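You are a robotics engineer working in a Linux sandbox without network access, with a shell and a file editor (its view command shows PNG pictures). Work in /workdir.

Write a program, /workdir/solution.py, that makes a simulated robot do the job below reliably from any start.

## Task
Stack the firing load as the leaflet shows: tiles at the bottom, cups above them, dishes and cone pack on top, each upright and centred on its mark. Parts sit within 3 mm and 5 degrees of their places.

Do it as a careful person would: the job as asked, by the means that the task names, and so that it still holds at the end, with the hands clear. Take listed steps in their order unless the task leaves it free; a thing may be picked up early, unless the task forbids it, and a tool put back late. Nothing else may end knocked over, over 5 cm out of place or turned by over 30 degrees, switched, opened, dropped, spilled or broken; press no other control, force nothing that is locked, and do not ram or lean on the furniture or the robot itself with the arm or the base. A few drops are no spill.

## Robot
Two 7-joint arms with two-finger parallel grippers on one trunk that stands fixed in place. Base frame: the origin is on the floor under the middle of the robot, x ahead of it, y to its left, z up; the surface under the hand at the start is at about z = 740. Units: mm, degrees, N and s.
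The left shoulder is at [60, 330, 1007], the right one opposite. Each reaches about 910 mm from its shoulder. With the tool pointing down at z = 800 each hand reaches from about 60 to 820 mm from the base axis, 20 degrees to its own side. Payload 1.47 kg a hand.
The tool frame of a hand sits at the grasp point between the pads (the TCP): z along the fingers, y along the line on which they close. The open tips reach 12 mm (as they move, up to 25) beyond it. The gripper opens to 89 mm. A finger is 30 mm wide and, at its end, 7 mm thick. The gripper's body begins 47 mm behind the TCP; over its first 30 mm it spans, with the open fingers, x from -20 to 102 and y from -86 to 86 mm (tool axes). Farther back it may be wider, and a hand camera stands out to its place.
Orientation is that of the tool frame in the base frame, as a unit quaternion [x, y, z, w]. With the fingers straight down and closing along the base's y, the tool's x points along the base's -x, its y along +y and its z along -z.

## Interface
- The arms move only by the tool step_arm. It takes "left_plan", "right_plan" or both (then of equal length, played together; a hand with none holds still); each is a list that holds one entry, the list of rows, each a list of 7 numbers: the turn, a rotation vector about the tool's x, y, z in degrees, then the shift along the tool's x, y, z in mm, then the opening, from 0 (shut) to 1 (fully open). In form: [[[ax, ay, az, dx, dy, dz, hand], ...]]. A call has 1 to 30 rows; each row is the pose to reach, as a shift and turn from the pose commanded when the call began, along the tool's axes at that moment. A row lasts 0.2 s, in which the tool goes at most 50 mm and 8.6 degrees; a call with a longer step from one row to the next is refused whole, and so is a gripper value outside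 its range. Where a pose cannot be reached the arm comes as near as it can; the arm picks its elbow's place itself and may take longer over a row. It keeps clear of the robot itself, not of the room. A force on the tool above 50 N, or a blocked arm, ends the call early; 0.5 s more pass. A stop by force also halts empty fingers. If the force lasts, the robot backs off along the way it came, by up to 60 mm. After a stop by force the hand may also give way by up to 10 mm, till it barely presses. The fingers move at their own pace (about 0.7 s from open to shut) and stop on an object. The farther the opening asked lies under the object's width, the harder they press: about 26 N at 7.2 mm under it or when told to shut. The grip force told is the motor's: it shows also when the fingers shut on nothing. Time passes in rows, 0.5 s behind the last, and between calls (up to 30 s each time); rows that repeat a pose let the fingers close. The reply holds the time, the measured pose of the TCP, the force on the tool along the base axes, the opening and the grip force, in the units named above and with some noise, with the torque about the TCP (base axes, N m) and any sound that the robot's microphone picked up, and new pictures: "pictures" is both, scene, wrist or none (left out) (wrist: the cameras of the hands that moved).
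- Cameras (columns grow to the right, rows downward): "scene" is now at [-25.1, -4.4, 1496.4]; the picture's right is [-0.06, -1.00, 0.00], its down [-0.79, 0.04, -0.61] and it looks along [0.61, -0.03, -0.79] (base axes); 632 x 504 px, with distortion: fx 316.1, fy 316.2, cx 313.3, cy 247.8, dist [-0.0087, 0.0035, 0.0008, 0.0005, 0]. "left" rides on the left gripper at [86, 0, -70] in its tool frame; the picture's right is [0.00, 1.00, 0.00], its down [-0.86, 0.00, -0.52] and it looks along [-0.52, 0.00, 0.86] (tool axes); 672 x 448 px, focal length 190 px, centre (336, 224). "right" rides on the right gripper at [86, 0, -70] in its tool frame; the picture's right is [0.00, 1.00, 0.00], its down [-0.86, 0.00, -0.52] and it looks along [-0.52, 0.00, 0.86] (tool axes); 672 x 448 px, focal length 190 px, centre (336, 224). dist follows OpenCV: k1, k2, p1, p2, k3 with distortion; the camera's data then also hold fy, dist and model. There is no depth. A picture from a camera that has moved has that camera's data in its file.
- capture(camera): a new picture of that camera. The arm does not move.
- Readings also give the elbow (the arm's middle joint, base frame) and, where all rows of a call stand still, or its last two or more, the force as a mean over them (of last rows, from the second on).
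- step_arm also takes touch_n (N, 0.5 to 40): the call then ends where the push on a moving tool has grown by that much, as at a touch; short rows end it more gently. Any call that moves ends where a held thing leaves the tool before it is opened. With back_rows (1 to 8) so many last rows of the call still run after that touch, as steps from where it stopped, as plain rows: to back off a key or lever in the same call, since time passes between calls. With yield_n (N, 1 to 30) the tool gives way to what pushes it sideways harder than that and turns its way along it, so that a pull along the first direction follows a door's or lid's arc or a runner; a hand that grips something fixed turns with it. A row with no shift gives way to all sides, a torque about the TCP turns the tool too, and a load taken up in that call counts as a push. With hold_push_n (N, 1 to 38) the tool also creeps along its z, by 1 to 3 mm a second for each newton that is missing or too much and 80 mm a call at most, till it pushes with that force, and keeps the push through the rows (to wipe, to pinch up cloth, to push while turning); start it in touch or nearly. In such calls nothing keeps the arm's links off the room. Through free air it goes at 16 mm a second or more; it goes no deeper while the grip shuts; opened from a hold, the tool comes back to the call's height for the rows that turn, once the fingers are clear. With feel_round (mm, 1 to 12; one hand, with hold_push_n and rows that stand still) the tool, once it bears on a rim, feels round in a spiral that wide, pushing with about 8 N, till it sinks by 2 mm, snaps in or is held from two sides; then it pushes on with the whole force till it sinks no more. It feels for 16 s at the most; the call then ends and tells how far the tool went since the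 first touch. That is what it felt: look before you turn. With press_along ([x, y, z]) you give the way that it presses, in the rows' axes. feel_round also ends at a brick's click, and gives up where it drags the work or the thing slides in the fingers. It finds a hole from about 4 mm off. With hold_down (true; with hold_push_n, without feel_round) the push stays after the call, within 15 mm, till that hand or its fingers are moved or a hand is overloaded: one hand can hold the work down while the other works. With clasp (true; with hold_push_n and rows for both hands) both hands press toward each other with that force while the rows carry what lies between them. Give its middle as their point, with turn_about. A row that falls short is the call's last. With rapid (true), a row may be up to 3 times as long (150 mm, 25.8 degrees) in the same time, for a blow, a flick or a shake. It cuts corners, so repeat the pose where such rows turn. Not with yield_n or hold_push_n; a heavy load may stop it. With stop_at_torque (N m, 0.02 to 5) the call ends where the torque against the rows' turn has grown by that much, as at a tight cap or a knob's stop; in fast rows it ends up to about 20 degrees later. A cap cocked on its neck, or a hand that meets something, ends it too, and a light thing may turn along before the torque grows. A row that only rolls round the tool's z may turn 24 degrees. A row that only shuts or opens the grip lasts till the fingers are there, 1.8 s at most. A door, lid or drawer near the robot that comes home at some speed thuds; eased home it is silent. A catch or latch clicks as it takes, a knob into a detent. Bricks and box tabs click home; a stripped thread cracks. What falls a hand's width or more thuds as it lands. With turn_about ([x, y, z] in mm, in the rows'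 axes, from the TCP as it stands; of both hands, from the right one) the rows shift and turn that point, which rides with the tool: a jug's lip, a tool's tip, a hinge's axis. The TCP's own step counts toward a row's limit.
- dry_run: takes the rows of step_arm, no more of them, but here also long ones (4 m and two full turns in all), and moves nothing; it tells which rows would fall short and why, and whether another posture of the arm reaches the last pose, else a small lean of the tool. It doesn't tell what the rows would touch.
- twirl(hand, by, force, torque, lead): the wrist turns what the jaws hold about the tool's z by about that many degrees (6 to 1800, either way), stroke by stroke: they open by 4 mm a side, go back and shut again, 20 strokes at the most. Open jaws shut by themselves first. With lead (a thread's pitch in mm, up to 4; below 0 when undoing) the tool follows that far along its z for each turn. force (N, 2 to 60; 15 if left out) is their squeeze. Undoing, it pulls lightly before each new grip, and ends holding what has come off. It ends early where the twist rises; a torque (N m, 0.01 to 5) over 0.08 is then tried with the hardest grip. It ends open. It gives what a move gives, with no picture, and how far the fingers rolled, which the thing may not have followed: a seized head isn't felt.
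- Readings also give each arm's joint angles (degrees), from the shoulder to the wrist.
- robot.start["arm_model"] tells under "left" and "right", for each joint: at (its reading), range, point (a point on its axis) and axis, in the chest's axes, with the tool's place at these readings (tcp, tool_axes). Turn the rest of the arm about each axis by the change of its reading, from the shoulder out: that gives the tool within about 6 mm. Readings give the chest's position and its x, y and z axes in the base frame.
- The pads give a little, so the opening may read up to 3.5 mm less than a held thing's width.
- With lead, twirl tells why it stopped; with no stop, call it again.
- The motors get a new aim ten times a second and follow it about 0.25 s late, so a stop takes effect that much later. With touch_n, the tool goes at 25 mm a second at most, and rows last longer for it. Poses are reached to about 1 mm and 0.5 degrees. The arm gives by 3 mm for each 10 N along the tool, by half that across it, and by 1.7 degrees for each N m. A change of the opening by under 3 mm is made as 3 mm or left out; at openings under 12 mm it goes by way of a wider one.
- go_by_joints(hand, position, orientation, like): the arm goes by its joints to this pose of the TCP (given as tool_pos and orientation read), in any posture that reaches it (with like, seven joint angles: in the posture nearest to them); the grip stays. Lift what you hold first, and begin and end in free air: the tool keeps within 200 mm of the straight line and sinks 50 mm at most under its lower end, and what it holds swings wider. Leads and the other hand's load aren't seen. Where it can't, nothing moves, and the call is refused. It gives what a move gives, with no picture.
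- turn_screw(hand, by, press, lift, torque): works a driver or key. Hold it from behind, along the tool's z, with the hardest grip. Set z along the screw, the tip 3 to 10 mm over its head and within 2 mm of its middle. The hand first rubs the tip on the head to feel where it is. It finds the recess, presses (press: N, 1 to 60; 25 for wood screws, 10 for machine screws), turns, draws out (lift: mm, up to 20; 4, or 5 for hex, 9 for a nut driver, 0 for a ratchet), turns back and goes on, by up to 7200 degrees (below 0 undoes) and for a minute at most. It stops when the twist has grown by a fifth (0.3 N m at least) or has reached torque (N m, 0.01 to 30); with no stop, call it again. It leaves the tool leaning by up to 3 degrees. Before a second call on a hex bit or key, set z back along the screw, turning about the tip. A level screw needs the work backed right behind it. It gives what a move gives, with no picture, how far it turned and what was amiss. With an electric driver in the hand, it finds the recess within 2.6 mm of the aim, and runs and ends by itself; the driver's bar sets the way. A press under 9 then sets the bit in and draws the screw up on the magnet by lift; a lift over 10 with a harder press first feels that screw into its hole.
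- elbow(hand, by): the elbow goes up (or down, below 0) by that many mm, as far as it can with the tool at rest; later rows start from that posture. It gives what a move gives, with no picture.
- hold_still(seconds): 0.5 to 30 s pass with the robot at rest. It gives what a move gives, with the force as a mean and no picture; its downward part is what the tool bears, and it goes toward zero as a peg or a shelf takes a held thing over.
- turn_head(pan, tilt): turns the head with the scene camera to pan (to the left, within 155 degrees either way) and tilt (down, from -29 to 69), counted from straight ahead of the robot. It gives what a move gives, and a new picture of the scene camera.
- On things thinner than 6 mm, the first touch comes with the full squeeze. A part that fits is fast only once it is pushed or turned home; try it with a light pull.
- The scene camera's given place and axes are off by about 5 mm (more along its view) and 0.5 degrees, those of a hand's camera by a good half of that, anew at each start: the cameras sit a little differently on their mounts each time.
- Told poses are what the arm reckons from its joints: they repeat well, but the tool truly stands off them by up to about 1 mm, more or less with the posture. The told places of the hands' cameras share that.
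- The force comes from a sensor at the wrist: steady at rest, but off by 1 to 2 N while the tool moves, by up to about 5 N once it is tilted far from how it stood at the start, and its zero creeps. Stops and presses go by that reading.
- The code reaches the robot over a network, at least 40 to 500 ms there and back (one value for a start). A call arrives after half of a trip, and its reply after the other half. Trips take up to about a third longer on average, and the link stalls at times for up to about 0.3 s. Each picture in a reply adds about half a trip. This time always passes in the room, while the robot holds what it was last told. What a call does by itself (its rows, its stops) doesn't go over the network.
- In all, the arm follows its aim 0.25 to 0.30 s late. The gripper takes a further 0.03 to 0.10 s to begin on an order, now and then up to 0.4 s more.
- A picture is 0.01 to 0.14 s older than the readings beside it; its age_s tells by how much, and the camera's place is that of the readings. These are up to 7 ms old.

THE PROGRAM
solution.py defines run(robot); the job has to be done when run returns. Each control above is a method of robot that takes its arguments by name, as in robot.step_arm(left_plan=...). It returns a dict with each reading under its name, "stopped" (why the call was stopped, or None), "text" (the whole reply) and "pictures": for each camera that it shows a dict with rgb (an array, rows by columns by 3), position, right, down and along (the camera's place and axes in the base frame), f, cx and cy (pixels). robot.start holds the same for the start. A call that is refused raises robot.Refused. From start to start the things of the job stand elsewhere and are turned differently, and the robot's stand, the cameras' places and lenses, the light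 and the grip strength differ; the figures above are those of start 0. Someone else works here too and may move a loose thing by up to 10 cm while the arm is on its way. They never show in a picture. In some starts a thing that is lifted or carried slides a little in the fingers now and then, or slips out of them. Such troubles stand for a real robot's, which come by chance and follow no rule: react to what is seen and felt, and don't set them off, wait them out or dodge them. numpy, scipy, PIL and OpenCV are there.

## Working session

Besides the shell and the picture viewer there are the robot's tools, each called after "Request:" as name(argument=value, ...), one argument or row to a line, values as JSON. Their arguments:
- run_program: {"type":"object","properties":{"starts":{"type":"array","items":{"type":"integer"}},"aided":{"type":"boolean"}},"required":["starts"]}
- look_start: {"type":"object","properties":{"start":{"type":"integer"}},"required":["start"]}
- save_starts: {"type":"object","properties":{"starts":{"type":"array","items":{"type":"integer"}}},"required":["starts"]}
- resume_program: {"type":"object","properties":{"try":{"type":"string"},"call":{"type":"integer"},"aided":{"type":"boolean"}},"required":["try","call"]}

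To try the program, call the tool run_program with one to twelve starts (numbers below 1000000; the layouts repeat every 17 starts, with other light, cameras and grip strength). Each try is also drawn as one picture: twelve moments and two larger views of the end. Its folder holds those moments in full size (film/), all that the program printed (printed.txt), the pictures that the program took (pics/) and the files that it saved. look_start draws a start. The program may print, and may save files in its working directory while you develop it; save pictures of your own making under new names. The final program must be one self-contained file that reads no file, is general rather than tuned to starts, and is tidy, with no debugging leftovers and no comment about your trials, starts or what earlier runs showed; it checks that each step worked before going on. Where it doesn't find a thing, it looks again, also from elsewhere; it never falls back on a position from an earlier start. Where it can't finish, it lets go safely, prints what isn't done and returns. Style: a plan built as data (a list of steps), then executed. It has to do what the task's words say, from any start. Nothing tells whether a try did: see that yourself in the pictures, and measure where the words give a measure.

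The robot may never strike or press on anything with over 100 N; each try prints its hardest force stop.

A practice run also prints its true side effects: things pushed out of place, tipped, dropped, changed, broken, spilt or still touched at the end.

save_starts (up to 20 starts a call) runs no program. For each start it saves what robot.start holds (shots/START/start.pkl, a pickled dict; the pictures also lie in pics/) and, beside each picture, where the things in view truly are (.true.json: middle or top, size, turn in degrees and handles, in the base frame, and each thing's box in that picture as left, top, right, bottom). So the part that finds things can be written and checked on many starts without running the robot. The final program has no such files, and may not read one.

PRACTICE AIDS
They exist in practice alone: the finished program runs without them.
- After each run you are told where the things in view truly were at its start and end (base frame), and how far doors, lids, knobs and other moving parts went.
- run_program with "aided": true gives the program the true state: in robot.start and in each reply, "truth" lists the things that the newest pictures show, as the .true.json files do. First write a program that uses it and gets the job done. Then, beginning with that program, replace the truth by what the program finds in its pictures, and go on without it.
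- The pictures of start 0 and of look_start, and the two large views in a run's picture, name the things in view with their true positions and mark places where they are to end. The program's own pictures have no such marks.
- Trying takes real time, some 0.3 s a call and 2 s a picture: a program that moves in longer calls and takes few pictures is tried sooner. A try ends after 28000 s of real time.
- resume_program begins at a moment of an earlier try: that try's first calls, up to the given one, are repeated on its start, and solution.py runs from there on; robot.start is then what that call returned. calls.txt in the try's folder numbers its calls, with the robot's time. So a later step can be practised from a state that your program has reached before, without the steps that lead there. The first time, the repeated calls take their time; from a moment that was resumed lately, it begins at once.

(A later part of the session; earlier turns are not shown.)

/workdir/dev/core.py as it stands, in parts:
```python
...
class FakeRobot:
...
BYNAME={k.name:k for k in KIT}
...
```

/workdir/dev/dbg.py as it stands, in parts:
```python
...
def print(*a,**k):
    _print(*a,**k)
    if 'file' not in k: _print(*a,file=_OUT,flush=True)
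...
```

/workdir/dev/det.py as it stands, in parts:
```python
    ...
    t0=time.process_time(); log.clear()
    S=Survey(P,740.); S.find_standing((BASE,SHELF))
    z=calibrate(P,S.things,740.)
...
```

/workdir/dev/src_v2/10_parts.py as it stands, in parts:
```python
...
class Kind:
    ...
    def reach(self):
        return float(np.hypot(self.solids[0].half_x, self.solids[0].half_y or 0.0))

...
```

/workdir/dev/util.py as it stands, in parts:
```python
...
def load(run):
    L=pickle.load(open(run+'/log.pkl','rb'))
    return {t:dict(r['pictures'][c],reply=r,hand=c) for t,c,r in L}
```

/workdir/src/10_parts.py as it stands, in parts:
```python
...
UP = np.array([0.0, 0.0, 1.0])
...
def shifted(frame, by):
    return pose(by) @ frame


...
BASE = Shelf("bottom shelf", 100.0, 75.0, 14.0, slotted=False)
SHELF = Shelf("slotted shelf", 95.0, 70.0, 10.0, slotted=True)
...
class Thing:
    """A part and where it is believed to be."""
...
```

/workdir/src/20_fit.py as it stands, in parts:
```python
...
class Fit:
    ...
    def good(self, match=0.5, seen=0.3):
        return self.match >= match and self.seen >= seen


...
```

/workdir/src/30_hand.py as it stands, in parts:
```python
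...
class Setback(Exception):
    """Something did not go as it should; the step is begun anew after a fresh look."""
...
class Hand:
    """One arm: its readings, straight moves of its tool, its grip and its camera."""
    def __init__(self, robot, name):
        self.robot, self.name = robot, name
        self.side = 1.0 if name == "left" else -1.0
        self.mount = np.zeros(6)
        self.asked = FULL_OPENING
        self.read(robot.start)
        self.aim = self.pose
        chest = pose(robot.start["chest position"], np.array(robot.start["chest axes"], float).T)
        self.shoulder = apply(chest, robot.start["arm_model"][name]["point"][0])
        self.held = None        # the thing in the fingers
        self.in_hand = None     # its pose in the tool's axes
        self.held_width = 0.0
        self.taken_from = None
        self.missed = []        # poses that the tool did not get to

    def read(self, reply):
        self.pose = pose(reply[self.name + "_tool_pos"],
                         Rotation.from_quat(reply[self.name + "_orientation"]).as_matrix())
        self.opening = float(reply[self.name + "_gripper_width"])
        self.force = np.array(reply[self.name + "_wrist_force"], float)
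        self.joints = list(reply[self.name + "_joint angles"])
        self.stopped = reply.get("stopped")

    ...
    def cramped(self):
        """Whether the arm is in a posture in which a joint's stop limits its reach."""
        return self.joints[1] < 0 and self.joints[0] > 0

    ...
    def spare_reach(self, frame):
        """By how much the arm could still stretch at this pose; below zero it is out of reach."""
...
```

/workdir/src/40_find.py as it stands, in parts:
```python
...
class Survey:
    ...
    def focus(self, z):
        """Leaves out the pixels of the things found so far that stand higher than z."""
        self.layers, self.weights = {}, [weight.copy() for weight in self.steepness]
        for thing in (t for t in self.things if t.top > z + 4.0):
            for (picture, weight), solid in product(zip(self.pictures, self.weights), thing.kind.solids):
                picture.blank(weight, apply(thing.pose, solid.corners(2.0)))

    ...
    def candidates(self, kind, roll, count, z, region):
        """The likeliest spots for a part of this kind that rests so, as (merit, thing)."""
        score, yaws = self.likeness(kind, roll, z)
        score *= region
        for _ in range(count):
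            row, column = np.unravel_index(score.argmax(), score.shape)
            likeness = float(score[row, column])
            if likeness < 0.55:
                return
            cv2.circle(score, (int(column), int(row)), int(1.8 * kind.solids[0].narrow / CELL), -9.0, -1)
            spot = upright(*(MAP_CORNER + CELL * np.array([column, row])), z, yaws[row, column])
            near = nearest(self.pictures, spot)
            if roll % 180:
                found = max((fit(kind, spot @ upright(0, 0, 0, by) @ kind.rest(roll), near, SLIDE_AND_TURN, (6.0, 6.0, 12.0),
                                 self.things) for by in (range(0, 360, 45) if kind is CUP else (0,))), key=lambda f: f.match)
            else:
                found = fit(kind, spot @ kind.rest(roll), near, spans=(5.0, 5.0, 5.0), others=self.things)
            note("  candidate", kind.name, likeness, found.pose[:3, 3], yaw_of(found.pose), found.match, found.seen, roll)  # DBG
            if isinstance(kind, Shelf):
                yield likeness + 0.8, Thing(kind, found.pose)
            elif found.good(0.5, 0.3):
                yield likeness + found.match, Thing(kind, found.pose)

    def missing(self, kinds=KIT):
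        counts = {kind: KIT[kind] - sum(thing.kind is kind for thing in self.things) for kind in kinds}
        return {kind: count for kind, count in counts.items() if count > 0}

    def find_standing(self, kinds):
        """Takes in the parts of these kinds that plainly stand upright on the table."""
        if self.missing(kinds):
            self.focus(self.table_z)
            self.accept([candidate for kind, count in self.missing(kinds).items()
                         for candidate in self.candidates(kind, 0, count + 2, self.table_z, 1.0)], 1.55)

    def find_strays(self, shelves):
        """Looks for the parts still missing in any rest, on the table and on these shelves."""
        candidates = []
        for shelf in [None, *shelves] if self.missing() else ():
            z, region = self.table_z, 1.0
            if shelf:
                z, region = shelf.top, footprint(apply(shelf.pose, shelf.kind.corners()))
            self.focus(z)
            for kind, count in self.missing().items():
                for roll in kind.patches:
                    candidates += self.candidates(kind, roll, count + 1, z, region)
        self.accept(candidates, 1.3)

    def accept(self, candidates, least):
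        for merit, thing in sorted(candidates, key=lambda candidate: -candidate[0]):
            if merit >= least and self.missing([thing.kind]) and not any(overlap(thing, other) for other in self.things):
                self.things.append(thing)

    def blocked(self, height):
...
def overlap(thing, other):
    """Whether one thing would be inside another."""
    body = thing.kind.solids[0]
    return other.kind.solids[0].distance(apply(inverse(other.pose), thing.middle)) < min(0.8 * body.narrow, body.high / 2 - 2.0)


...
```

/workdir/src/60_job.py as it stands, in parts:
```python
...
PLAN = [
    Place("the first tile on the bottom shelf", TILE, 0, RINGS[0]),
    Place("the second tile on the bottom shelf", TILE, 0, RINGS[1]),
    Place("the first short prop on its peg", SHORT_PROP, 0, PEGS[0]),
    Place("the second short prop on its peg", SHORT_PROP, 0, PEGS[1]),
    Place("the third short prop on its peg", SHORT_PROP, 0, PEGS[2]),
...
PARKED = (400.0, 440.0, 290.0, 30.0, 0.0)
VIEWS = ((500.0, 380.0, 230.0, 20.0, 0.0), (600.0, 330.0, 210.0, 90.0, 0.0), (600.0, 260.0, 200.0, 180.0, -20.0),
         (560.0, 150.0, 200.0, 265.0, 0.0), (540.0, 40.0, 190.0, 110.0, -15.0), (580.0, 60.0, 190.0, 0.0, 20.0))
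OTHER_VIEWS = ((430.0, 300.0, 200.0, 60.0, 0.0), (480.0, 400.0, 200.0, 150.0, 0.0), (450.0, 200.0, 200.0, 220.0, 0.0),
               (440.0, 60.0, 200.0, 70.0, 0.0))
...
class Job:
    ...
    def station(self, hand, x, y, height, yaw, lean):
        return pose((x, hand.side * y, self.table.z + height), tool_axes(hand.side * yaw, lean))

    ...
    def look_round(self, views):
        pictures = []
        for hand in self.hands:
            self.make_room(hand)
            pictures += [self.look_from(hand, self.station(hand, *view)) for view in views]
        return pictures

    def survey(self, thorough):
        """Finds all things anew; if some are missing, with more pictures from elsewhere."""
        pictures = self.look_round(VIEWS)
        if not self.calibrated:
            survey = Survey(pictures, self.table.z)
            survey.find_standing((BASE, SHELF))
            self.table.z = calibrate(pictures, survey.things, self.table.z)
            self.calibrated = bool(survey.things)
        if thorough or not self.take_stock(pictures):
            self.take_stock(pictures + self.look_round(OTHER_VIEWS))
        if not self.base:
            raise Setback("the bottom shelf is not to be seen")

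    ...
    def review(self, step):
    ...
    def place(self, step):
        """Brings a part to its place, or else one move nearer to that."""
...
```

```bash
cd /workdir && export OMP_NUM_THREADS=1; (python3 dev/stock.py runs/012_start43 121 132 > dev/d0.txt 2>&1; python3 dev/stock.py runs/012_start38 145 156 >> dev/d0.txt 2>&1 ) & python3 dev/stock.py runs/010_start5 132 143 > dev/d1.txt 2>&1; python3 dev/stock.py runs/012_start39 138 149 >> dev/d1.txt 2>&1; wait; cat dev/d0.txt dev/d1.txt
```

```text
done 14 left over []
measure slotted shelf [590.59  74.18 845.58] -169.84 moved [-3.79  7.58 -0.69] 0.26 4.66 
To be done again: the top shelf on the tall props.
measure slotted shelf [593.85  66.79 780.55] -174.27 moved [-0.16 -0.43  0.29] 0.34 3.83 
To be done again: the middle shelf on the short props.
To be done again: the first cup on the middle shelf.
To be done again: the second cup on the middle shelf.
To be done again: the first tall prop on its spigot.
To be done again: the second tall prop on its spigot.
To be done again: the third tall prop on its spigot.
measure bottom shelf [593.97  66.59 740.3 ] -174.42 moved [-0.79  0.61  0.03] 0.31 3.96 
To be done again: the first tile on the bottom shelf.
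To be done again: the second tile on the bottom shelf.
To be done again: the first short prop on its peg.
To be done again: the second short prop on its peg.
To be done again: the third short prop on its peg.
  candidate bottom shelf 0.59 [969.12 159.96 740.27] -89.10 0.26 2.19 0
  candidate bottom shelf 0.58 [ 849.39 -103.7   740.27] 87.17 0.25 4.65 0
  candidate bottom shelf 0.55 [ 978.85 -147.84  740.27] -106.68 0.20 2.34 0
  candidate dish 1.16 [ 496.29 -401.18  740.27] 0.00 0.98 2.00 0
  candidate dish 1.11 [ 405.9  -427.31  740.27] 0.00 0.98 2.00 0
  candidate cone pack 0.94 [519.4  -79.88 740.27] -0.74 0.84 4.12 0
  candidate cone pack 0.56 [616.84 597.66 740.27] 159.77 0.07 1.95 0
  candidate cone pack 0.55 [564.43 574.09 740.27] 90.31 0.31 2.55 0
  candidate short prop 0.72 [551.23 213.39 740.27] 0.00 0.39 5.26 0
  candidate short prop 0.56 [578.19 194.58 740.27] 0.00 0.33 5.47 0
  candidate bottom shelf 0.59 [969.12 159.96 740.27] -89.10 0.26 2.19 0
  candidate bottom shelf 0.58 [ 849.39 -103.7   740.27] 87.17 0.25 4.65 0
  candidate short prop 0.72 [551.23 213.39 740.27] 0.00 0.39 5.26 0
  candidate short prop 0.56 [578.19 194.58 740.27] 0.00 0.33 5.47 0
  candidate short prop 0.78 [569.05 190.04 752.12] -146.82 0.33 5.52 90
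  candidate short prop 0.74 [ 568.16 -711.52  752.12] 111.84 0.45 2.89 90
  candidate short prop 0.71 [284.74 448.9  752.12] -169.47 0.42 1.54 90
  candidate short prop 0.68 [ 494.93 -701.91  752.12] -97.73 0.45 2.96 90
  candidate tall prop 0.85 [540.92 218.15 752.12] 54.66 0.82 5.71 90
  candidate tall prop 0.66 [ 560.72 -710.13  752.12] 89.40 0.59 2.98 90
  candidate tall prop 0.65 [ 624.94 -709.61  752.12] 87.44 0.57 2.40 90
  candidate tall prop 0.65 [ 523.25 -710.44  752.12] -89.27 0.51 2.98 90
stock ['slotted shelf', 'short prop', 'tall prop', 'tile', 'cup']
complete False 33s done 0
dish             0 [ 496.29 -401.18  750.27] 0 | d (array([ 0.71,  0.18, -0.27]), 52.0, 0)
dish             0 [ 405.9  -427.31  750.27] 0 | d (array([ 1.1 ,  0.31, -0.27]), 88.0, 0)
cone pack        0 [519.4  -79.88 758.27] -1 | d (array([ 0.6 , -0.12, -0.27]), -1.0, 0)
tall prop        90 [570.29 197.32 752.12] 55 | d (array([ 0.71,  0.68, -0.12]), -125.0, 90)
bottom shelf     0 [969.12 159.96 750.27] -89 | d (array([-375.12,  -92.96,   -0.27]), -174.0, 0)
done 15 left over []
measure slotted shelf [631.85 175.65 846.99] -76.07 moved [-0.1  -0.37  1.18] 0.70 3.57 
measure cone pack [682.81 188.06 856.99] -75.97 moved [-2.02 -0.45  0.  ] 0.69 2.86 
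  misfit the cone pack on the top shelf 0.59 0.10
  candidate dish 1.07 [715.12 694.11 766.47] 27.87 0.13 1.67 90
  candidate dish 1.03 [613.65 673.3  766.47] -173.24 0.21 3.00 90
  candidate dish 1.01 [662.99 674.29 766.47] 153.53 0.19 2.08 90
  candidate dish 0.79 [ 673.92 -582.85  759.8 ] 0.00 0.24 3.08 180
  candidate dish 0.78 [602.09 698.33 759.8 ] 0.00 0.26 3.00 180
  candidate dish 0.77 [666.34 700.76 759.8 ] 0.00 0.26 2.44 180
  candidate dish 1.04 [620.09 230.88 856.99] 0.00 0.73 5.00 0
  candidate dish 1.02 [648.73 119.56 856.99] 0.00 0.84 3.22 0
  candidate dish 0.90 [644.7  145.96 883.65] -174.73 0.08 2.83 90
stock []
complete True 7s done 15
bottom shelf   S 0 [632.17 174.53 750.99] -77 | d (array([-0.17, -1.53, -0.99]), -77.0, 0)
tile           S 0 [619.57 233.43 759.19] -76 | d (array([ 0.43, -0.43, -1.19]), -77.0, 0)
tile           S 0 [646.41 116.66 759.19] -77 | d (array([ 0.59, -1.66, -1.19]), -167.0, 0)
short prop     S 0 [667.01 262.89 775.99] -77 | d (array([-0.01,  0.11, -0.99]), -101.0, 0)
short prop     S 0 [702.27 111.94 775.99] -77 | d (array([ 0.73, -0.94, -0.99]), -53.0, 0)
short prop     S 0 [579.11 161.58 775.99] -77 | d (array([-0.11, -0.58, -0.99]), -119.0, 0)
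slotted shelf  S 0 [632.47 175.35 785.99] -76 | d (array([ 0.53, -1.35, -0.99]), -76.0, 0)
cup            S 0 [619.12 232.56 812.99] -76 | d (array([-0.12, -1.56, -0.99]), 16.0, 0)
cup            S 0 [646.05 119.59 812.99] -76 | d (array([-0.05, -0.59, -0.99]), 32.0, 0)
tall prop      S 0 [666.09 263.88 826.99] -76 | d (array([-0.09, -0.88, -0.99]), 90.0, 0)
tall prop      S 0 [702.01 111.66 826.99] -76 | d (array([ 0.99, -0.66, -0.99]), -126.0, 0)
tall prop      S 0 [579.69 162.06 826.99] -76 | d (array([ 0.31, -1.06, -0.99]), -79.0, 0)
slotted shelf  S 0 [631.85 175.65 851.99] -76 | d (array([-0.85, -0.65, -0.99]), -76.0, 0)
cone pack      S 0 [682.81 188.06 874.99] -76 | d (array([-0.81, -0.06, -0.99]), -76.0, 0)
dish             0 [648.73 119.56 866.99] 0 | d (array([-0.73, -0.56, -0.99]), -151.0, 0)
dish             0 [620.09 230.88 866.99] 0 | d (array([-1.09, -0.88, -0.99]), 153.0, 0)
done 12 left over []
measure slotted shelf [504.02 -74.63 780.63] -164.83 moved [-9.06 -7.17 -0.01] 0.10 3.04 
To be done again: the middle shelf on the short props.
To be done again: the first cup on the middle shelf.
To be done again: the second cup on the middle shelf.
To be done again: the first tall prop on its spigot.
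To be done again: the second tall prop on its spigot.
To be done again: the third tall prop on its spigot.
measure bottom shelf [501.28 -73.64 740.57] -164.02 moved [-10.11  -6.25  -0.07] 0.11 3.22 
To be done again: the first tile on the bottom shelf.
To be done again: the second tile on the bottom shelf.
To be done again: the first short prop on its peg.
To be done again: the second short prop on its peg.
To be done again: the third short prop on its peg.
  candidate bottom shelf 0.65 [676.68 131.06 740.64] -39.32 0.24 4.90 0
  candidate slotted shelf 0.88 [673.47 126.25 740.64] -44.58 0.91 4.95 0
  candidate dish 0.83 [ 422.96 -475.08  740.64] 0.00 0.51 2.28 0
  candidate dish 0.72 [ 522.76 -515.2   740.64] 0.00 0.51 2.61 0
  candidate cone pack 0.96 [ 325.79 -141.64  740.64] 176.92 0.85 1.55 0
  candidate cone pack 0.77 [527.95 535.93 740.64] 5.62 0.20 1.75 0
  candidate cone pack 0.71 [710.73 665.76 740.64] -3.92 0.42 1.05 0
  candidate short prop 0.74 [240.42 391.77 752.49] -155.38 0.34 0.93 90
  candidate short prop 0.69 [241.46 560.22 752.49] -14.91 0.37 1.11 90
  candidate short prop 0.65 [209.26 713.71 752.49] 59.55 0.27 1.04 90
  candidate short prop 0.63 [240.71 503.68 752.49] -168.15 0.49 0.93 90
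  candidate tall prop 0.72 [288.78 406.3  752.49] -89.61 0.54 0.93 90
  candidate tall prop 0.71 [239.9  398.04 752.49] -169.21 0.44 0.98 90
  candidate tall prop 0.63 [271.15 472.87 752.49] -138.25 0.28 1.11 90
  candidate tall prop 0.63 [275.35 461.79 752.49] -47.73 0.43 1.12 90
  candidate dish 0.83 [ 422.96 -475.08  740.64] 0.00 0.51 2.28 0
  candidate dish 0.72 [ 522.76 -515.2   740.64] 0.00 0.51 2.61 0
  candidate dish 1.03 [599.88 499.76 767.31] 144.04 0.12 2.73 90
  candidate dish 1.03 [682.82 640.86 767.31] 19.75 0.19 1.59 90
  candidate dish 0.95 [556.59 646.94 767.31] 15.03 0.16 3.00 90
  candidate dish 0.88 [560.91 628.51 760.64] 0.00 0.24 3.00 180
  candidate dish 0.83 [633.65 627.88 760.64] 0.00 0.25 3.00 180
  candidate dish 0.81 [677.67 627.56 760.64] 0.00 0.24 2.15 180
  candidate bottom shelf 0.61 [671.95 120.25 750.64] -42.94 0.20 4.81 0
  candidate slotted shelf 0.76 [666.92 122.75 750.64] -44.16 0.25 4.88 0
  candidate short prop 0.67 [665.47 222.98 762.49] -80.12 0.25 4.64 90
  candidate short prop 0.63 [654.46 189.08 762.49] 100.11 0.32 4.84 90
  candidate short prop 0.61 [580.21 132.98 762.49] 176.01 0.26 4.38 90
  candidate short prop 0.58 [773.69 129.42 762.49] -14.80 0.34 4.46 90
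  candidate tall prop 0.75 [684.13 194.47 762.49] -135.74 0.30 4.78 90
  candidate tall prop 0.65 [664.39 235.46 762.49] -50.11 0.27 4.58 90
  candidate tall prop 0.62 [717.53 142.4  762.49] 45.45 0.40 4.58 90
  candidate tall prop 0.59 [624.93 101.94 762.49] -118.94 0.20 4.39 90
stock ['bottom shelf', 'short prop', 'tall prop', 'tile', 'cup', 'dish']
complete False 53s done 0
slotted shelf    0 [673.47 126.25 745.64] -45 | d (array([-0.47,  0.75, -0.64]), -45.0, 0)
cone pack        0 [ 325.79 -141.64  758.64] 177 | d (array([-0.79,  0.64, -0.64]), 177.0, 0)
slotted shelf    0 [666.92 122.75 755.64] -44 | d (array([  6.08,   4.25, -10.64]), -45.0, 0)
dish             0 [ 422.96 -475.08  750.64] 0 | d (array([ 0.04,  1.08, -0.64]), 30.0, 0)
done 16 left over []
measure slotted shelf [509.54 -66.63 846.95] -167.23 moved [-0.3  -0.24  0.29] 0.65 3.18 
measure dish [567.5  -53.24 856.95] -167.30 moved [ 0.03 -0.2   0.  ] 0.78 5.00 
measure dish [453.91 -80.63 856.95] -167.30 moved [ 0.26 -0.83  0.  ] 0.74 2.06 
  misfit the first dish on the top shelf 0.55 0.00
  misfit the second dish on the top shelf 2.14 0.00
  candidate cone pack 0.68 [530.49 591.81 740.66] 0.16 0.67 2.20 0
  candidate cone pack 0.66 [526.89 533.25 740.66] 10.54 0.25 2.20 0
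  candidate cone pack 0.62 [552.87 537.07 740.66] -178.50 0.12 2.21 0
  candidate cone pack 0.68 [530.49 591.81 740.66] 0.16 0.67 2.20 0
  candidate cone pack 0.66 [526.89 533.25 740.66] 10.54 0.25 2.20 0
  candidate cone pack 0.74 [620.98 581.08 749.66] 177.08 0.41 2.55 90
  candidate cone pack 0.73 [643.26 580.45 749.66] 176.99 0.39 2.68 90
  candidate cone pack 0.78 [525.89 602.14 749.66] -156.51 0.43 2.20 270
  candidate cone pack 0.76 [662.62 580.24 749.66] 1.19 0.36 3.21 270
  candidate cone pack 1.09 [ 521.13 -117.79  856.95] -167.17 0.74 3.32 0
  candidate cone pack 0.63 [ 529.22 -101.19  856.95] 117.27 0.23 4.05 0
  candidate cone pack 0.67 [ 522.63 -120.95  865.95] -166.83 0.28 3.43 90
  candidate cone pack 0.80 [ 519.97 -109.21  865.95] -166.37 0.41 4.21 270
stock []
complete True 20s done 16
bottom shelf   S 0 [510.65 -65.62 750.95] -167 | d (array([ 0.35, -2.38, -0.95]), -167.0, 0)
tile           S 0 [568.01 -52.86 759.15] -167 | d (array([ 0.99, -2.14, -1.15]), 13.0, 0)
tile           S 0 [453.7  -77.75 759.15] -167 | d (array([ 0.3 , -2.25, -1.15]), 103.0, 0)
short prop     S 0 [ 598.26 -101.44  775.95] -167 | d (array([ 1.74, -2.56, -0.95]), -122.0, 0)
short prop     S 0 [ 447.11 -135.62  775.95] -167 | d (array([-0.11, -2.38, -0.95]), -133.0, 0)
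short prop     S 0 [499.04 -13.21 775.95] -167 | d (array([ 0.96, -1.79, -0.95]), 165.0, 0)
slotted shelf  S 0 [510.48 -65.86 785.95] -167 | d (array([ 0.52, -1.14, -0.95]), -167.0, 0)
cup            S 0 [569.35 -52.22 812.95] -167 | d (array([ 1.65, -1.78, -0.95]), -66.0, 0)
cup            S 0 [453.56 -79.36 812.95] -167 | d (array([ 0.44, -1.64, -0.95]), 102.0, 0)
tall prop      S 0 [ 598.56 -101.11  826.95] -167 | d (array([ 1.44, -1.89, -0.95]), 48.0, 0)
tall prop      S 0 [ 446.56 -135.72  826.95] -167 | d (array([ 0.44, -2.28, -0.95]), -162.0, 0)
tall prop      S 0 [499.47 -13.19 826.95] -167 | d (array([ 0.53, -1.81, -0.95]), -134.0, 0)
slotted shelf  S 0 [509.54 -66.63 851.95] -167 | d (array([ 1.46, -0.37, -0.95]), -167.0, 0)
dish           S 0 [567.5  -53.24 866.95] -167 | d (array([ 1.5 ,  0.24, -0.95]), 27.0, 0)
dish           S 0 [453.91 -80.63 866.95] -167 | d (array([ 1.09,  0.63, -0.95]), -46.0, 0)
cone pack        0 [ 521.13 -117.79  874.95] -167 | d (array([ 1.87, -0.21, -0.95]), -166.0, 0)
```

```bash
cd /workdir && python3 - <<'EOF'
import pickle,glob
for f in sorted(glob.glob('shots/*/start.pkl'),key=lambda f:int(f.split('/')[1])):
    d=pickle.load(open(f,'rb'))
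    print(f.split('/')[1],[round(x) for x in d['left_joint angles']],[round(x) for x in d['right_joint angles']],d['left_tool_pos'],d['right_tool_pos'])
EOF
grep -rh "fall short\|reach" runs/00*/printed.txt runs/01[345]*/printed.txt | cut -c1-400 | sort | uniq | head -12
```

```text
0 [66, -23, -42, 116, -15, 82, -152] [82, -26, -49, 121, -20, 77, -140] [445.2, 230.4, 1069.9] [427.7, -177.3, 1033.2]
1 [89, -35, -55, 126, -28, 77, -134] [82, -20, -49, 118, -15, 76, -142] [421.0, 191.9, 1007.3] [437.2, -151.7, 1036.6]
2 [-59, -38, 43, 129, 25, 82, 153] [21, 5, 16, 107, -1, 68, -143] [407.5, 345.6, 1033.7] [461.3, -35.0, 992.4]
3 [39, -17, -15, 124, -5, 73, -154] [83, -17, -50, 114, -13, 78, -142] [424.2, 185.0, 1030.2] [441.2, -139.4, 1052.0]
4 [-55, -34, 34, 123, 18, 86, 153] [36, -9, 4, 110, 1, 80, -140] [396.8, 380.0, 1079.4] [387.7, -50.2, 1072.6]
5 [-65, 49, 102, 112, -48, 84, -130] [77, -30, -58, 124, -26, 74, -150] [513.1, 215.6, 979.6] [459.9, -272.6, 1004.5]
6 [77, -30, -45, 123, -21, 80, -140] [76, -22, -44, 116, -15, 81, -143] [416.1, 202.8, 1043.3] [430.2, -170.4, 1065.0]
7 [38, -20, -15, 118, -5, 81, -155] [59, -11, -30, 120, -6, 70, -148] [417.7, 199.2, 1077.0] [441.5, -138.3, 1013.7]
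8 [59, -13, -30, 121, -7, 70, -148] [-33, 11, 55, 107, -10, 67, -155] [438.8, 146.9, 1010.6] [540.9, -171.9, 980.0]
9 [39, -17, -14, 116, -4, 81, -154] [84, -26, -48, 114, -19, 84, -140] [424.8, 182.4, 1075.5] [427.8, -176.2, 1079.0]
10 [55, -37, -42, 122, -24, 88, -160] [12, 17, 26, 82, -7, 83, -142] [410.9, 358.1, 1076.5] [523.1, -27.0, 1060.6]
11 [67, -37, -48, 122, -26, 85, -153] [43, -8, -14, 112, -2, 76, -150] [430.1, 316.4, 1055.9] [446.3, -120.8, 1047.5]
12 [39, -16, -14, 124, -4, 72, -154] [80, -32, -49, 127, -24, 77, -138] [428.7, 175.4, 1021.9] [415.2, -204.1, 1017.1]
13 [70, -20, -45, 117, -15, 78, -151] [52, -10, -24, 124, -4, 65, -150] [453.1, 213.0, 1050.2] [441.1, -138.5, 984.7]
14 [37, -24, -16, 125, -7, 78, -156] [52, -9, -24, 123, -4, 66, -150] [405.5, 223.0, 1053.4] [442.1, -136.3, 987.6]
15 [36, -27, -17, 129, -8, 77, -157] [61, -22, -22, 118, -8, 83, -138] [397.4, 237.6, 1041.8] [371.9, -122.4, 1082.0]
16 [69, -18, -38, 113, -11, 81, -146] [62, -20, -22, 116, -7, 82, -138] [433.8, 161.4, 1075.4] [376.3, -109.4, 1082.3]
17 [33, -18, -17, 130, -6, 68, -161] [56, -11, -26, 113, -5, 77, -149] [432.7, 238.5, 997.5] [442.0, -136.1, 1052.8]
18 [68, -22, -39, 122, -14, 76, -145] [75, -15, -43, 115, -10, 76, -145] [425.9, 180.9, 1038.3] [440.7, -141.6, 1046.4]
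19 [64, -42, -36, 125, -23, 91, -145] [35, -7, -6, 112, -1, 75, -150] [372.0, 275.5, 1084.2] [448.1, -116.2, 1043.9]
20 [37, -23, -15, 120, -6, 83, -157] [80, -32, -45, 117, -22, 87, -139] [407.5, 219.8, 1083.2] [413.6, -207.8, 1082.1]
21 [-63, -18, 45, 116, 13, 77, 158] [30, 10, 11, 99, -2, 72, -139] [471.0, 409.1, 1049.2] [462.3, 7.7, 1005.3]
22 [69, -18, -38, 114, -11, 81, -146] [75, -39, -43, 124, -25, 87, -139] [432.8, 164.2, 1072.0] [396.2, -239.2, 1066.7]
23 [68, -24, -51, 124, -19, 73, -155] [45, -15, -7, 113, -2, 82, -141] [460.4, 270.6, 1010.2] [381.9, -86.4, 1084.4]
24 [37, -22, -15, 119, -6, 82, -156] [98, -45, -66, 122, -41, 82, -133] [409.4, 216.3, 1081.7] [461.8, -241.2, 992.3]
25 [80, -32, -46, 116, -22, 87, -139] [-38, 16, 55, 101, -14, 70, -160] [415.1, 204.6, 1084.5] [574.8, -231.0, 988.5]
26 [39, -17, -15, 119, -4, 78, -154] [84, -18, -52, 122, -15, 70, -142] [425.2, 182.4, 1058.6] [438.8, -146.2, 1001.3]
27 [-51, -19, 31, 116, 10, 81, 158] [17, 21, 23, 90, -8, 72, -139] [447.0, 422.7, 1071.7] [524.1, 4.1, 981.1]
28 [-55, -27, 46, 125, 20, 75, 162] [29, -3, 1, 119, 0, 65, -150] [448.4, 332.3, 1019.0] [452.0, -101.3, 980.0]
29 [40, -11, -13, 124, -3, 66, -152] [83, -23, -50, 121, -18, 74, -140] [437.7, 148.6, 988.5] [432.6, -163.4, 1022.1]
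30 [120, -33, -93, 106, -34, 75, -143] [87, -20, -52, 112, -16, 80, -140] [551.6, 223.5, 982.4] [440.1, -144.7, 1063.2]
31 [36, -27, -17, 128, -8, 77, -157] [82, -30, -48, 120, -22, 81, -139] [396.7, 238.9, 1045.4] [421.8, -190.9, 1049.8]
32 [36, -26, -17, 128, -8, 77, -157] [83, -16, -51, 121, -14, 70, -142] [397.9, 236.4, 1045.1] [440.2, -140.3, 1005.8]
33 [90, -40, -54, 126, -32, 82, -132] [-41, 9, 57, 109, -8, 66, -161] [413.6, 206.3, 1018.5] [545.4, -218.7, 979.6]
1000 [108, -46, -81, 98, -45, 91, -150] [56, -11, -26, 114, -5, 76, -149] [560.3, 343.3, 1031.2] [442.3, -136.5, 1047.5]
5003 [30, -6, -1, 121, 0, 65, -151] [78, -26, -48, 126, -20, 73, -141] [447.4, 118.7, 982.4] [424.0, -184.8, 1008.4]
90001 [39, -16, -14, 114, -4, 81, -154] [60, -25, -22, 120, -9, 84, -139] [428.8, 174.4, 1078.5] [366.3, -139.4, 1086.2]
left hand out of reach, approached as far as the arm can: row 1 (row 1: the arm is stretched; short by 9.0 mm and 1.0 degrees)
{'stopped': None, 'text': "time: 313.1\nleft_tool_pos: [399.9, 439.8, 1029.1]\nleft_orientation: [-0.259, 0.966, 0.0, 0.0]\nleft_wrist_force: [0.1, 0.6, -0.1]\nleft_wrist_torque: [-0.08, 0.0, 0.01]\nleft_gripper_width: 42.5\nleft_grasp_force: 0.0\nleft_joint angles: [51.6, -44.5, -50.8, 127.4, -33.0, 85.3, -136.5]\nleft_elbow: [-21.2, 497.9, 1239.0]\nright_tool_pos: [481.8, 102.1, 867.6]\nright_or
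{'stopped': None, 'text': 'left hand would fall short: row 2 (row 2: the arm is stretched; short by 108.0 mm and 0.0 degrees; no clear posture reaches the last pose from here)', 'left hand would fall short': 'row 2 (row 2: the arm is stretched; short by 108.0 mm and 0.0 degrees; no clear posture reaches the last pose from here)', 'truth': [{'name': 'bottom kiln shelf', 'centre': [638.0, -74.0, 750
{'stopped': None, 'text': 'right hand would fall short: row 1 (row 1: joint 1 at its end (1 is at the shoulder); short by 22.0 mm and 0.0 degrees; no clear posture reaches the last pose from here; it does with the tool turned by [21.0, -21.0, 0.0] degrees about the base axes)', 'right hand would fall short': 'row 1 (row 1: joint 1 at its end (1 is at the shoulder); short by 22.0 mm and 0.0 degrees
```

```bash
cd /workdir && python3 - <<'EOF'
def sub(f,a,b,n=1):
    s=open(f).read(); assert s.count(a)>=1,(f,a); assert n==0 or s.count(a)==n,(f,a,s.count(a)); open(f,'w').write(s.replace(a,b))
f='src/30_hand.py'
sub(f,"""        self.missed = []        # poses that the tool did not get to
""","""        self.missed = []        # poses that the tool did not get to
        self.eased = False
""")
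sub(f,'''        """Whether the arm is in a posture in which a joint's stop limits its reach."""
        return self.joints[1] < 0 and self.joints[0] > 0''','''        """Whether the arm may be in a posture in which a joint's stop limits its reach."""
        return not self.eased or self.joints[1] < 0 < self.joints[0]''')
sub(f,"""        self.aim = self.pose

    def settle""","""        self.aim, self.eased = self.pose, True

    def settle""")
f='src/40_find.py'
sub(f,"""            if isinstance(kind, Shelf):
                yield likeness + 0.8, Thing(kind, found.pose)
            elif found.good(0.5, 0.3):
                yield likeness + found.match, Thing(kind, found.pose)
""","""            yield likeness, found, Thing(kind, found.pose)
""")
sub(f,'''"""The likeliest spots for a part of this kind that rests so, as (merit, thing)."""''',
'''"""The likeliest spots for a part that rests so, as (likeness, fit of its outlines, thing)."""''')
sub(f,'''    def find_standing(self, kinds):
        """Takes in the parts of these kinds that plainly stand upright on the table."""
        if self.missing(kinds):
            self.focus(self.table_z)
            self.accept([candidate for kind, count in self.missing(kinds).items()
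                         for candidate in self.candidates(kind, 0, count + 2, self.table_z, 1.0)], 1.55)
''','''    def find_standing(self, kinds, by_colour=False):
        """Takes in the parts of these kinds that stand upright on the table."""
        if self.missing(kinds):
            self.focus(self.table_z)
            self.accept([candidate for kind, count in self.missing(kinds).items()
                         for candidate in self.candidates(kind, 0, count + 2, self.table_z, 1.0)], by_colour)
''')
sub(f,'''        self.accept(candidates, 1.3)

    def accept(self, candidates, least):
        for merit, thing in sorted(candidates, key=lambda candidate: -candidate[0]):
            if merit >= least and self.missing([thing.kind]) and not any(overlap(thing, other) for other in self.things):
                self.things.append(thing)
''','''        self.accept(candidates)

    def accept(self, candidates, by_colour=False):
        """Takes in the convincing candidates, best first.  Going by colour alone does for the
        shelves while the cameras aren't calibrated, and the outlines don't yet fit closely."""
        merits = [(likeness + (0.7 if by_colour else found.match * found.good()), thing) for likeness, found, thing in candidates]
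        for merit, thing in sorted(merits, key=lambda pair: -pair[0]):
            if merit >= 1.48 and self.missing([thing.kind]) and not any(overlap(thing, other) for other in self.things):
                self.things.append(thing)
''')
sub('src/60_job.py',"survey.find_standing((BASE, SHELF))\n","survey.find_standing((BASE, SHELF), by_colour=True)\n")
sub('dev/det.py',"S.find_standing((BASE,SHELF))","S.find_standing((BASE,SHELF),True)")
EOF
cat > dev/dry.py <<'EOF'
import sys; sys.path.insert(0,'/workdir/dev')
from core import *
import core,time
L=[]
core.note=lambda *a:L.append(a)
def play(self,frames,**o):
    ok=True
    if 'touch_n' in o and self.held and o['touch_n']<8: frames=[shifted(frames[-1],8*UP)]; ok=False
    self.pose=self.aim=frames[-1]; self.stopped=None
    self.opening=self.asked if self.asked>0 else W[0]
    sp=min(self.spare_reach(f) for f in frames)
    if sp<0: print('   REACH',self.name,round(sp),frames[-1][:3,3])
    if self.held: H.append(max((f@self.in_hand)[2,3] for f in frames)-740)
    return ok
W=[0];H=[]
Hand.play=play; Hand.look=lambda s:None; Hand.cramped=False; Hand.reaches=lambda *a:True
Job.measure=lambda *a,**k:True
Job.check_hold=lambda *a:None
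Job.confirm=lambda *a:[]
_pick=Job.pick
def pick(self,thing,route):
    W[0]=route.width; H.clear(); _pick(self,thing,route)
Job.pick=pick
def make(s):
    d=pickle.load(open('/workdir/dev/table%02d.pkl'%s,'rb'))
    job=Job(FakeRobot(pickle.load(open('/workdir/shots/0/start.pkl','rb'))))
    T=job.table; T.z,T.top,T.bulk=d['z'],d['top'],d['bulk']; T.things=[Thing(BYNAME[n],P) for n,P in d['things']]
    job.base=next(t for t in T.things if t.kind is BASE)
    for h in job.hands: h.pose=h.aim=job.station(h,*PARKED)
    return job
def go(job,hook=None,views=True):
    out=[]; n=0
    try:
        while len(job.done)<len(PLAN):
            n+=1
            if n>40: raise Setback('endless')
            step=next(x for x in PLAN if x not in job.done); L.clear()
            if hook: hook(job,step)
            job.place(step) if isinstance(step,Place) else job.review(step)
            for a in L:
                if a[0]=='=====': out.append('%s%.1f/%d/h%d'%(a[2][0],a[3],a[4],max(H)))
            if views and step.words.startswith('the check'): job.look_round(VIEWS); job.look_round(OTHER_VIEWS)
    except Setback as e: print('SETBACK',step.words,e)
    return out
if __name__=='__main__':
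  for s in [int(a) for a in sys.argv[1:]]:
    t0=time.process_time(); out=go(make(s))
    print(s,'%.0fs'%(time.process_time()-t0),*out)
EOF
export OMP_NUM_THREADS=1; python3 dev/dry.py 1 2 3 4 5 6 7 8 > dev/d0.txt 2>&1 & python3 dev/dry.py 9 10 11 12 13 14 15 16 > dev/d1.txt 2>&1; wait; cat dev/d0.txt dev/d1.txt
```

```text
1 8s l0.2/0/h66 r0.4/0/h66 r0.3/0/h42 l0.2/0/h87 r0.4/0/h42 l0.8/0/h80 r0.1/0/h73 r0.1/0/h94 r0.3/0/h95 l0.1/0/h90 l0.1/0/h93 r1.0/0/h148 r0.4/0/h149 r0.2/0/h182 r0.2/0/h182
2 8s l0.1/0/h66 l0.3/0/h66 l0.1/0/h74 l0.4/0/h60 l0.2/0/h57 l1.2/0/h79 l0.1/0/h94 l0.3/0/h108 l0.1/0/h100 l0.3/0/h95 l0.6/0/h95 r3.2/20/h147 l0.7/0/h139 r0.7/8/h139 l1.8/20/h182
3 7s r0.2/0/h66 r0.2/0/h66 r0.7/8/h77 r0.2/0/h69 l0.1/0/h69 r0.7/0/h80 l0.1/0/h94 r0.1/0/h75 r0.8/8/h132 r0.1/0/h130 l0.1/0/h92 l2.3/14/h147 r0.9/0/h138 r0.1/0/h152 r0.1/0/h138
SHIFT slotted shelf 0 [ 684.57 -183.15  740.15] [560.   -80.   740.15] right 0.2 [0, 0]
4 6s l0.1/0/h65 l0.1/0/h65 l0.2/0/h56 l0.5/0/h88 l0.5/0/h70 l1.2/0/h79 l0.1/0/h77 l0.1/0/h73 l0.0/0/h130 l0.0/0/h131 l0.1/0/h93 l0.9/0/h148 l0.7/0/h145 l0.1/0/h151 l0.8/8/h138
5 5s r0.2/0/h36 r0.7/0/h36 r0.2/0/h56 r0.3/0/h57 r0.1/0/h42 r0.9/0/h80 l0.1/0/h77 r0.1/0/h93 r0.2/0/h131 l0.2/0/h130 r0.1/0/h95 l1.0/0/h147 l0.2/0/h151 r0.1/0/h182 r0.1/0/h153
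6 7s r0.3/0/h65 r0.1/0/h65 l0.2/0/h47 l3.5/24/h241 l0.1/0/h104 l0.9/0/h77 r0.1/0/h74 r0.1/0/h92 l0.2/0/h91 l1.8/14/h225 l0.1/0/h89 r1.0/0/h146 l2.1/8/h142 r0.2/0/h137 r1.2/8/h152
7 5s r0.1/0/h66 l0.2/0/h66 l0.1/0/h42 r0.4/0/h42 l0.5/0/h42 l0.9/0/h80 r0.1/0/h94 r0.9/8/h92 r0.1/0/h95 l0.0/0/h95 l0.2/0/h95 r1.2/0/h147 l0.3/0/h138 r0.1/0/h138 r0.8/8/h165
8 6s l0.1/0/h65 r0.3/0/h66 l0.1/0/h56 r0.2/0/h56 l0.4/0/h42 l1.1/0/h79 r0.1/0/h92 r0.1/0/h74 l0.1/0/h131 r0.1/0/h96 l0.1/0/h94 r1.2/0/h147 r3.2/8/h138 r0.1/0/h138 r0.1/0/h138
9 8s l0.2/0/h93 r0.2/0/h94 l0.3/0/h56 l0.3/0/h105 r0.7/0/h86 r0.8/0/h95 l0.1/0/h77 r0.1/0/h92 l0.8/0/h96 l0.2/0/h97 l0.1/0/h90 l1.0/0/h148 r0.6/0/h146 r1.4/14/h138 r0.2/0/h152
10 5s l0.1/0/h66 l0.2/0/h36 l0.0/0/h105 l0.1/0/h56 l0.3/0/h42 r0.7/0/h80 l0.1/0/h93 r0.1/0/h74 l0.1/0/h94 l0.2/0/h130 l0.1/0/h93 l1.3/0/h151 l0.6/0/h138 l0.1/0/h152 r0.1/0/h138
11 6s l0.3/0/h53 l0.3/0/h66 l1.2/8/h237 l0.1/0/h56 r0.4/0/h42 r0.8/0/h79 l0.1/0/h73 r0.1/0/h78 l1.2/8/h221 l0.1/0/h130 l0.1/0/h92 l1.1/0/h148 r9.8/24/h138 l0.7/8/h138 r0.1/0/h138
12 5s r0.1/0/h65 r0.3/0/h65 l0.1/0/h56 r0.4/0/h55 l0.2/0/h41 r0.7/0/h78 r0.1/0/h92 r0.1/0/h74 l0.1/0/h130 r0.1/0/h131 l0.1/0/h95 l1.0/0/h148 l1.1/8/h137 r0.8/8/h137 r0.1/0/h137
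13 8s l0.3/0/h95 r0.1/0/h36 l3.4/0/h105 r0.1/0/h55 l0.4/0/h71 l1.1/0/h96 r0.7/8/h74 r0.1/0/h75 l0.7/8/h131 r0.8/8/h132 l1.6/8/h91 r5.2/8/h148 l4.4/24/h138 r0.7/8/h153 r0.1/0/h138
14 6s r0.2/0/h36 l0.8/0/h45 l0.1/0/h70 l0.1/0/h71 l2.7/20/h55 l0.9/0/h96 r0.1/0/h76 l1.2/14/h92 r0.1/0/h94 l0.0/0/h93 l0.7/8/h93 r2.2/8/h147 l1.6/8/h138 r0.1/0/h138 r1.2/14/h182
15 7s r2.1/20/h65 r0.2/0/h94 r2.9/24/h74 l0.2/0/h55 l0.7/8/h42 r1.9/8/h79 r1.7/20/h79 r0.1/0/h93 r3.7/24/h93 r0.3/0/h95 l1.2/14/h95 l2.2/14/h147 r1.1/0/h148 r2.2/20/h181 r0.2/0/h152
16 5s r0.1/0/h58 l0.2/0/h36 l0.1/0/h57 l0.6/0/h56 l0.1/0/h42 l0.7/0/h80 l0.1/0/h77 r0.1/0/h74 l0.1/0/h131 r0.1/0/h99 l0.1/0/h92 r1.2/0/h147 l2.8/20/h157 r0.1/0/h153 r0.1/0/h138
```

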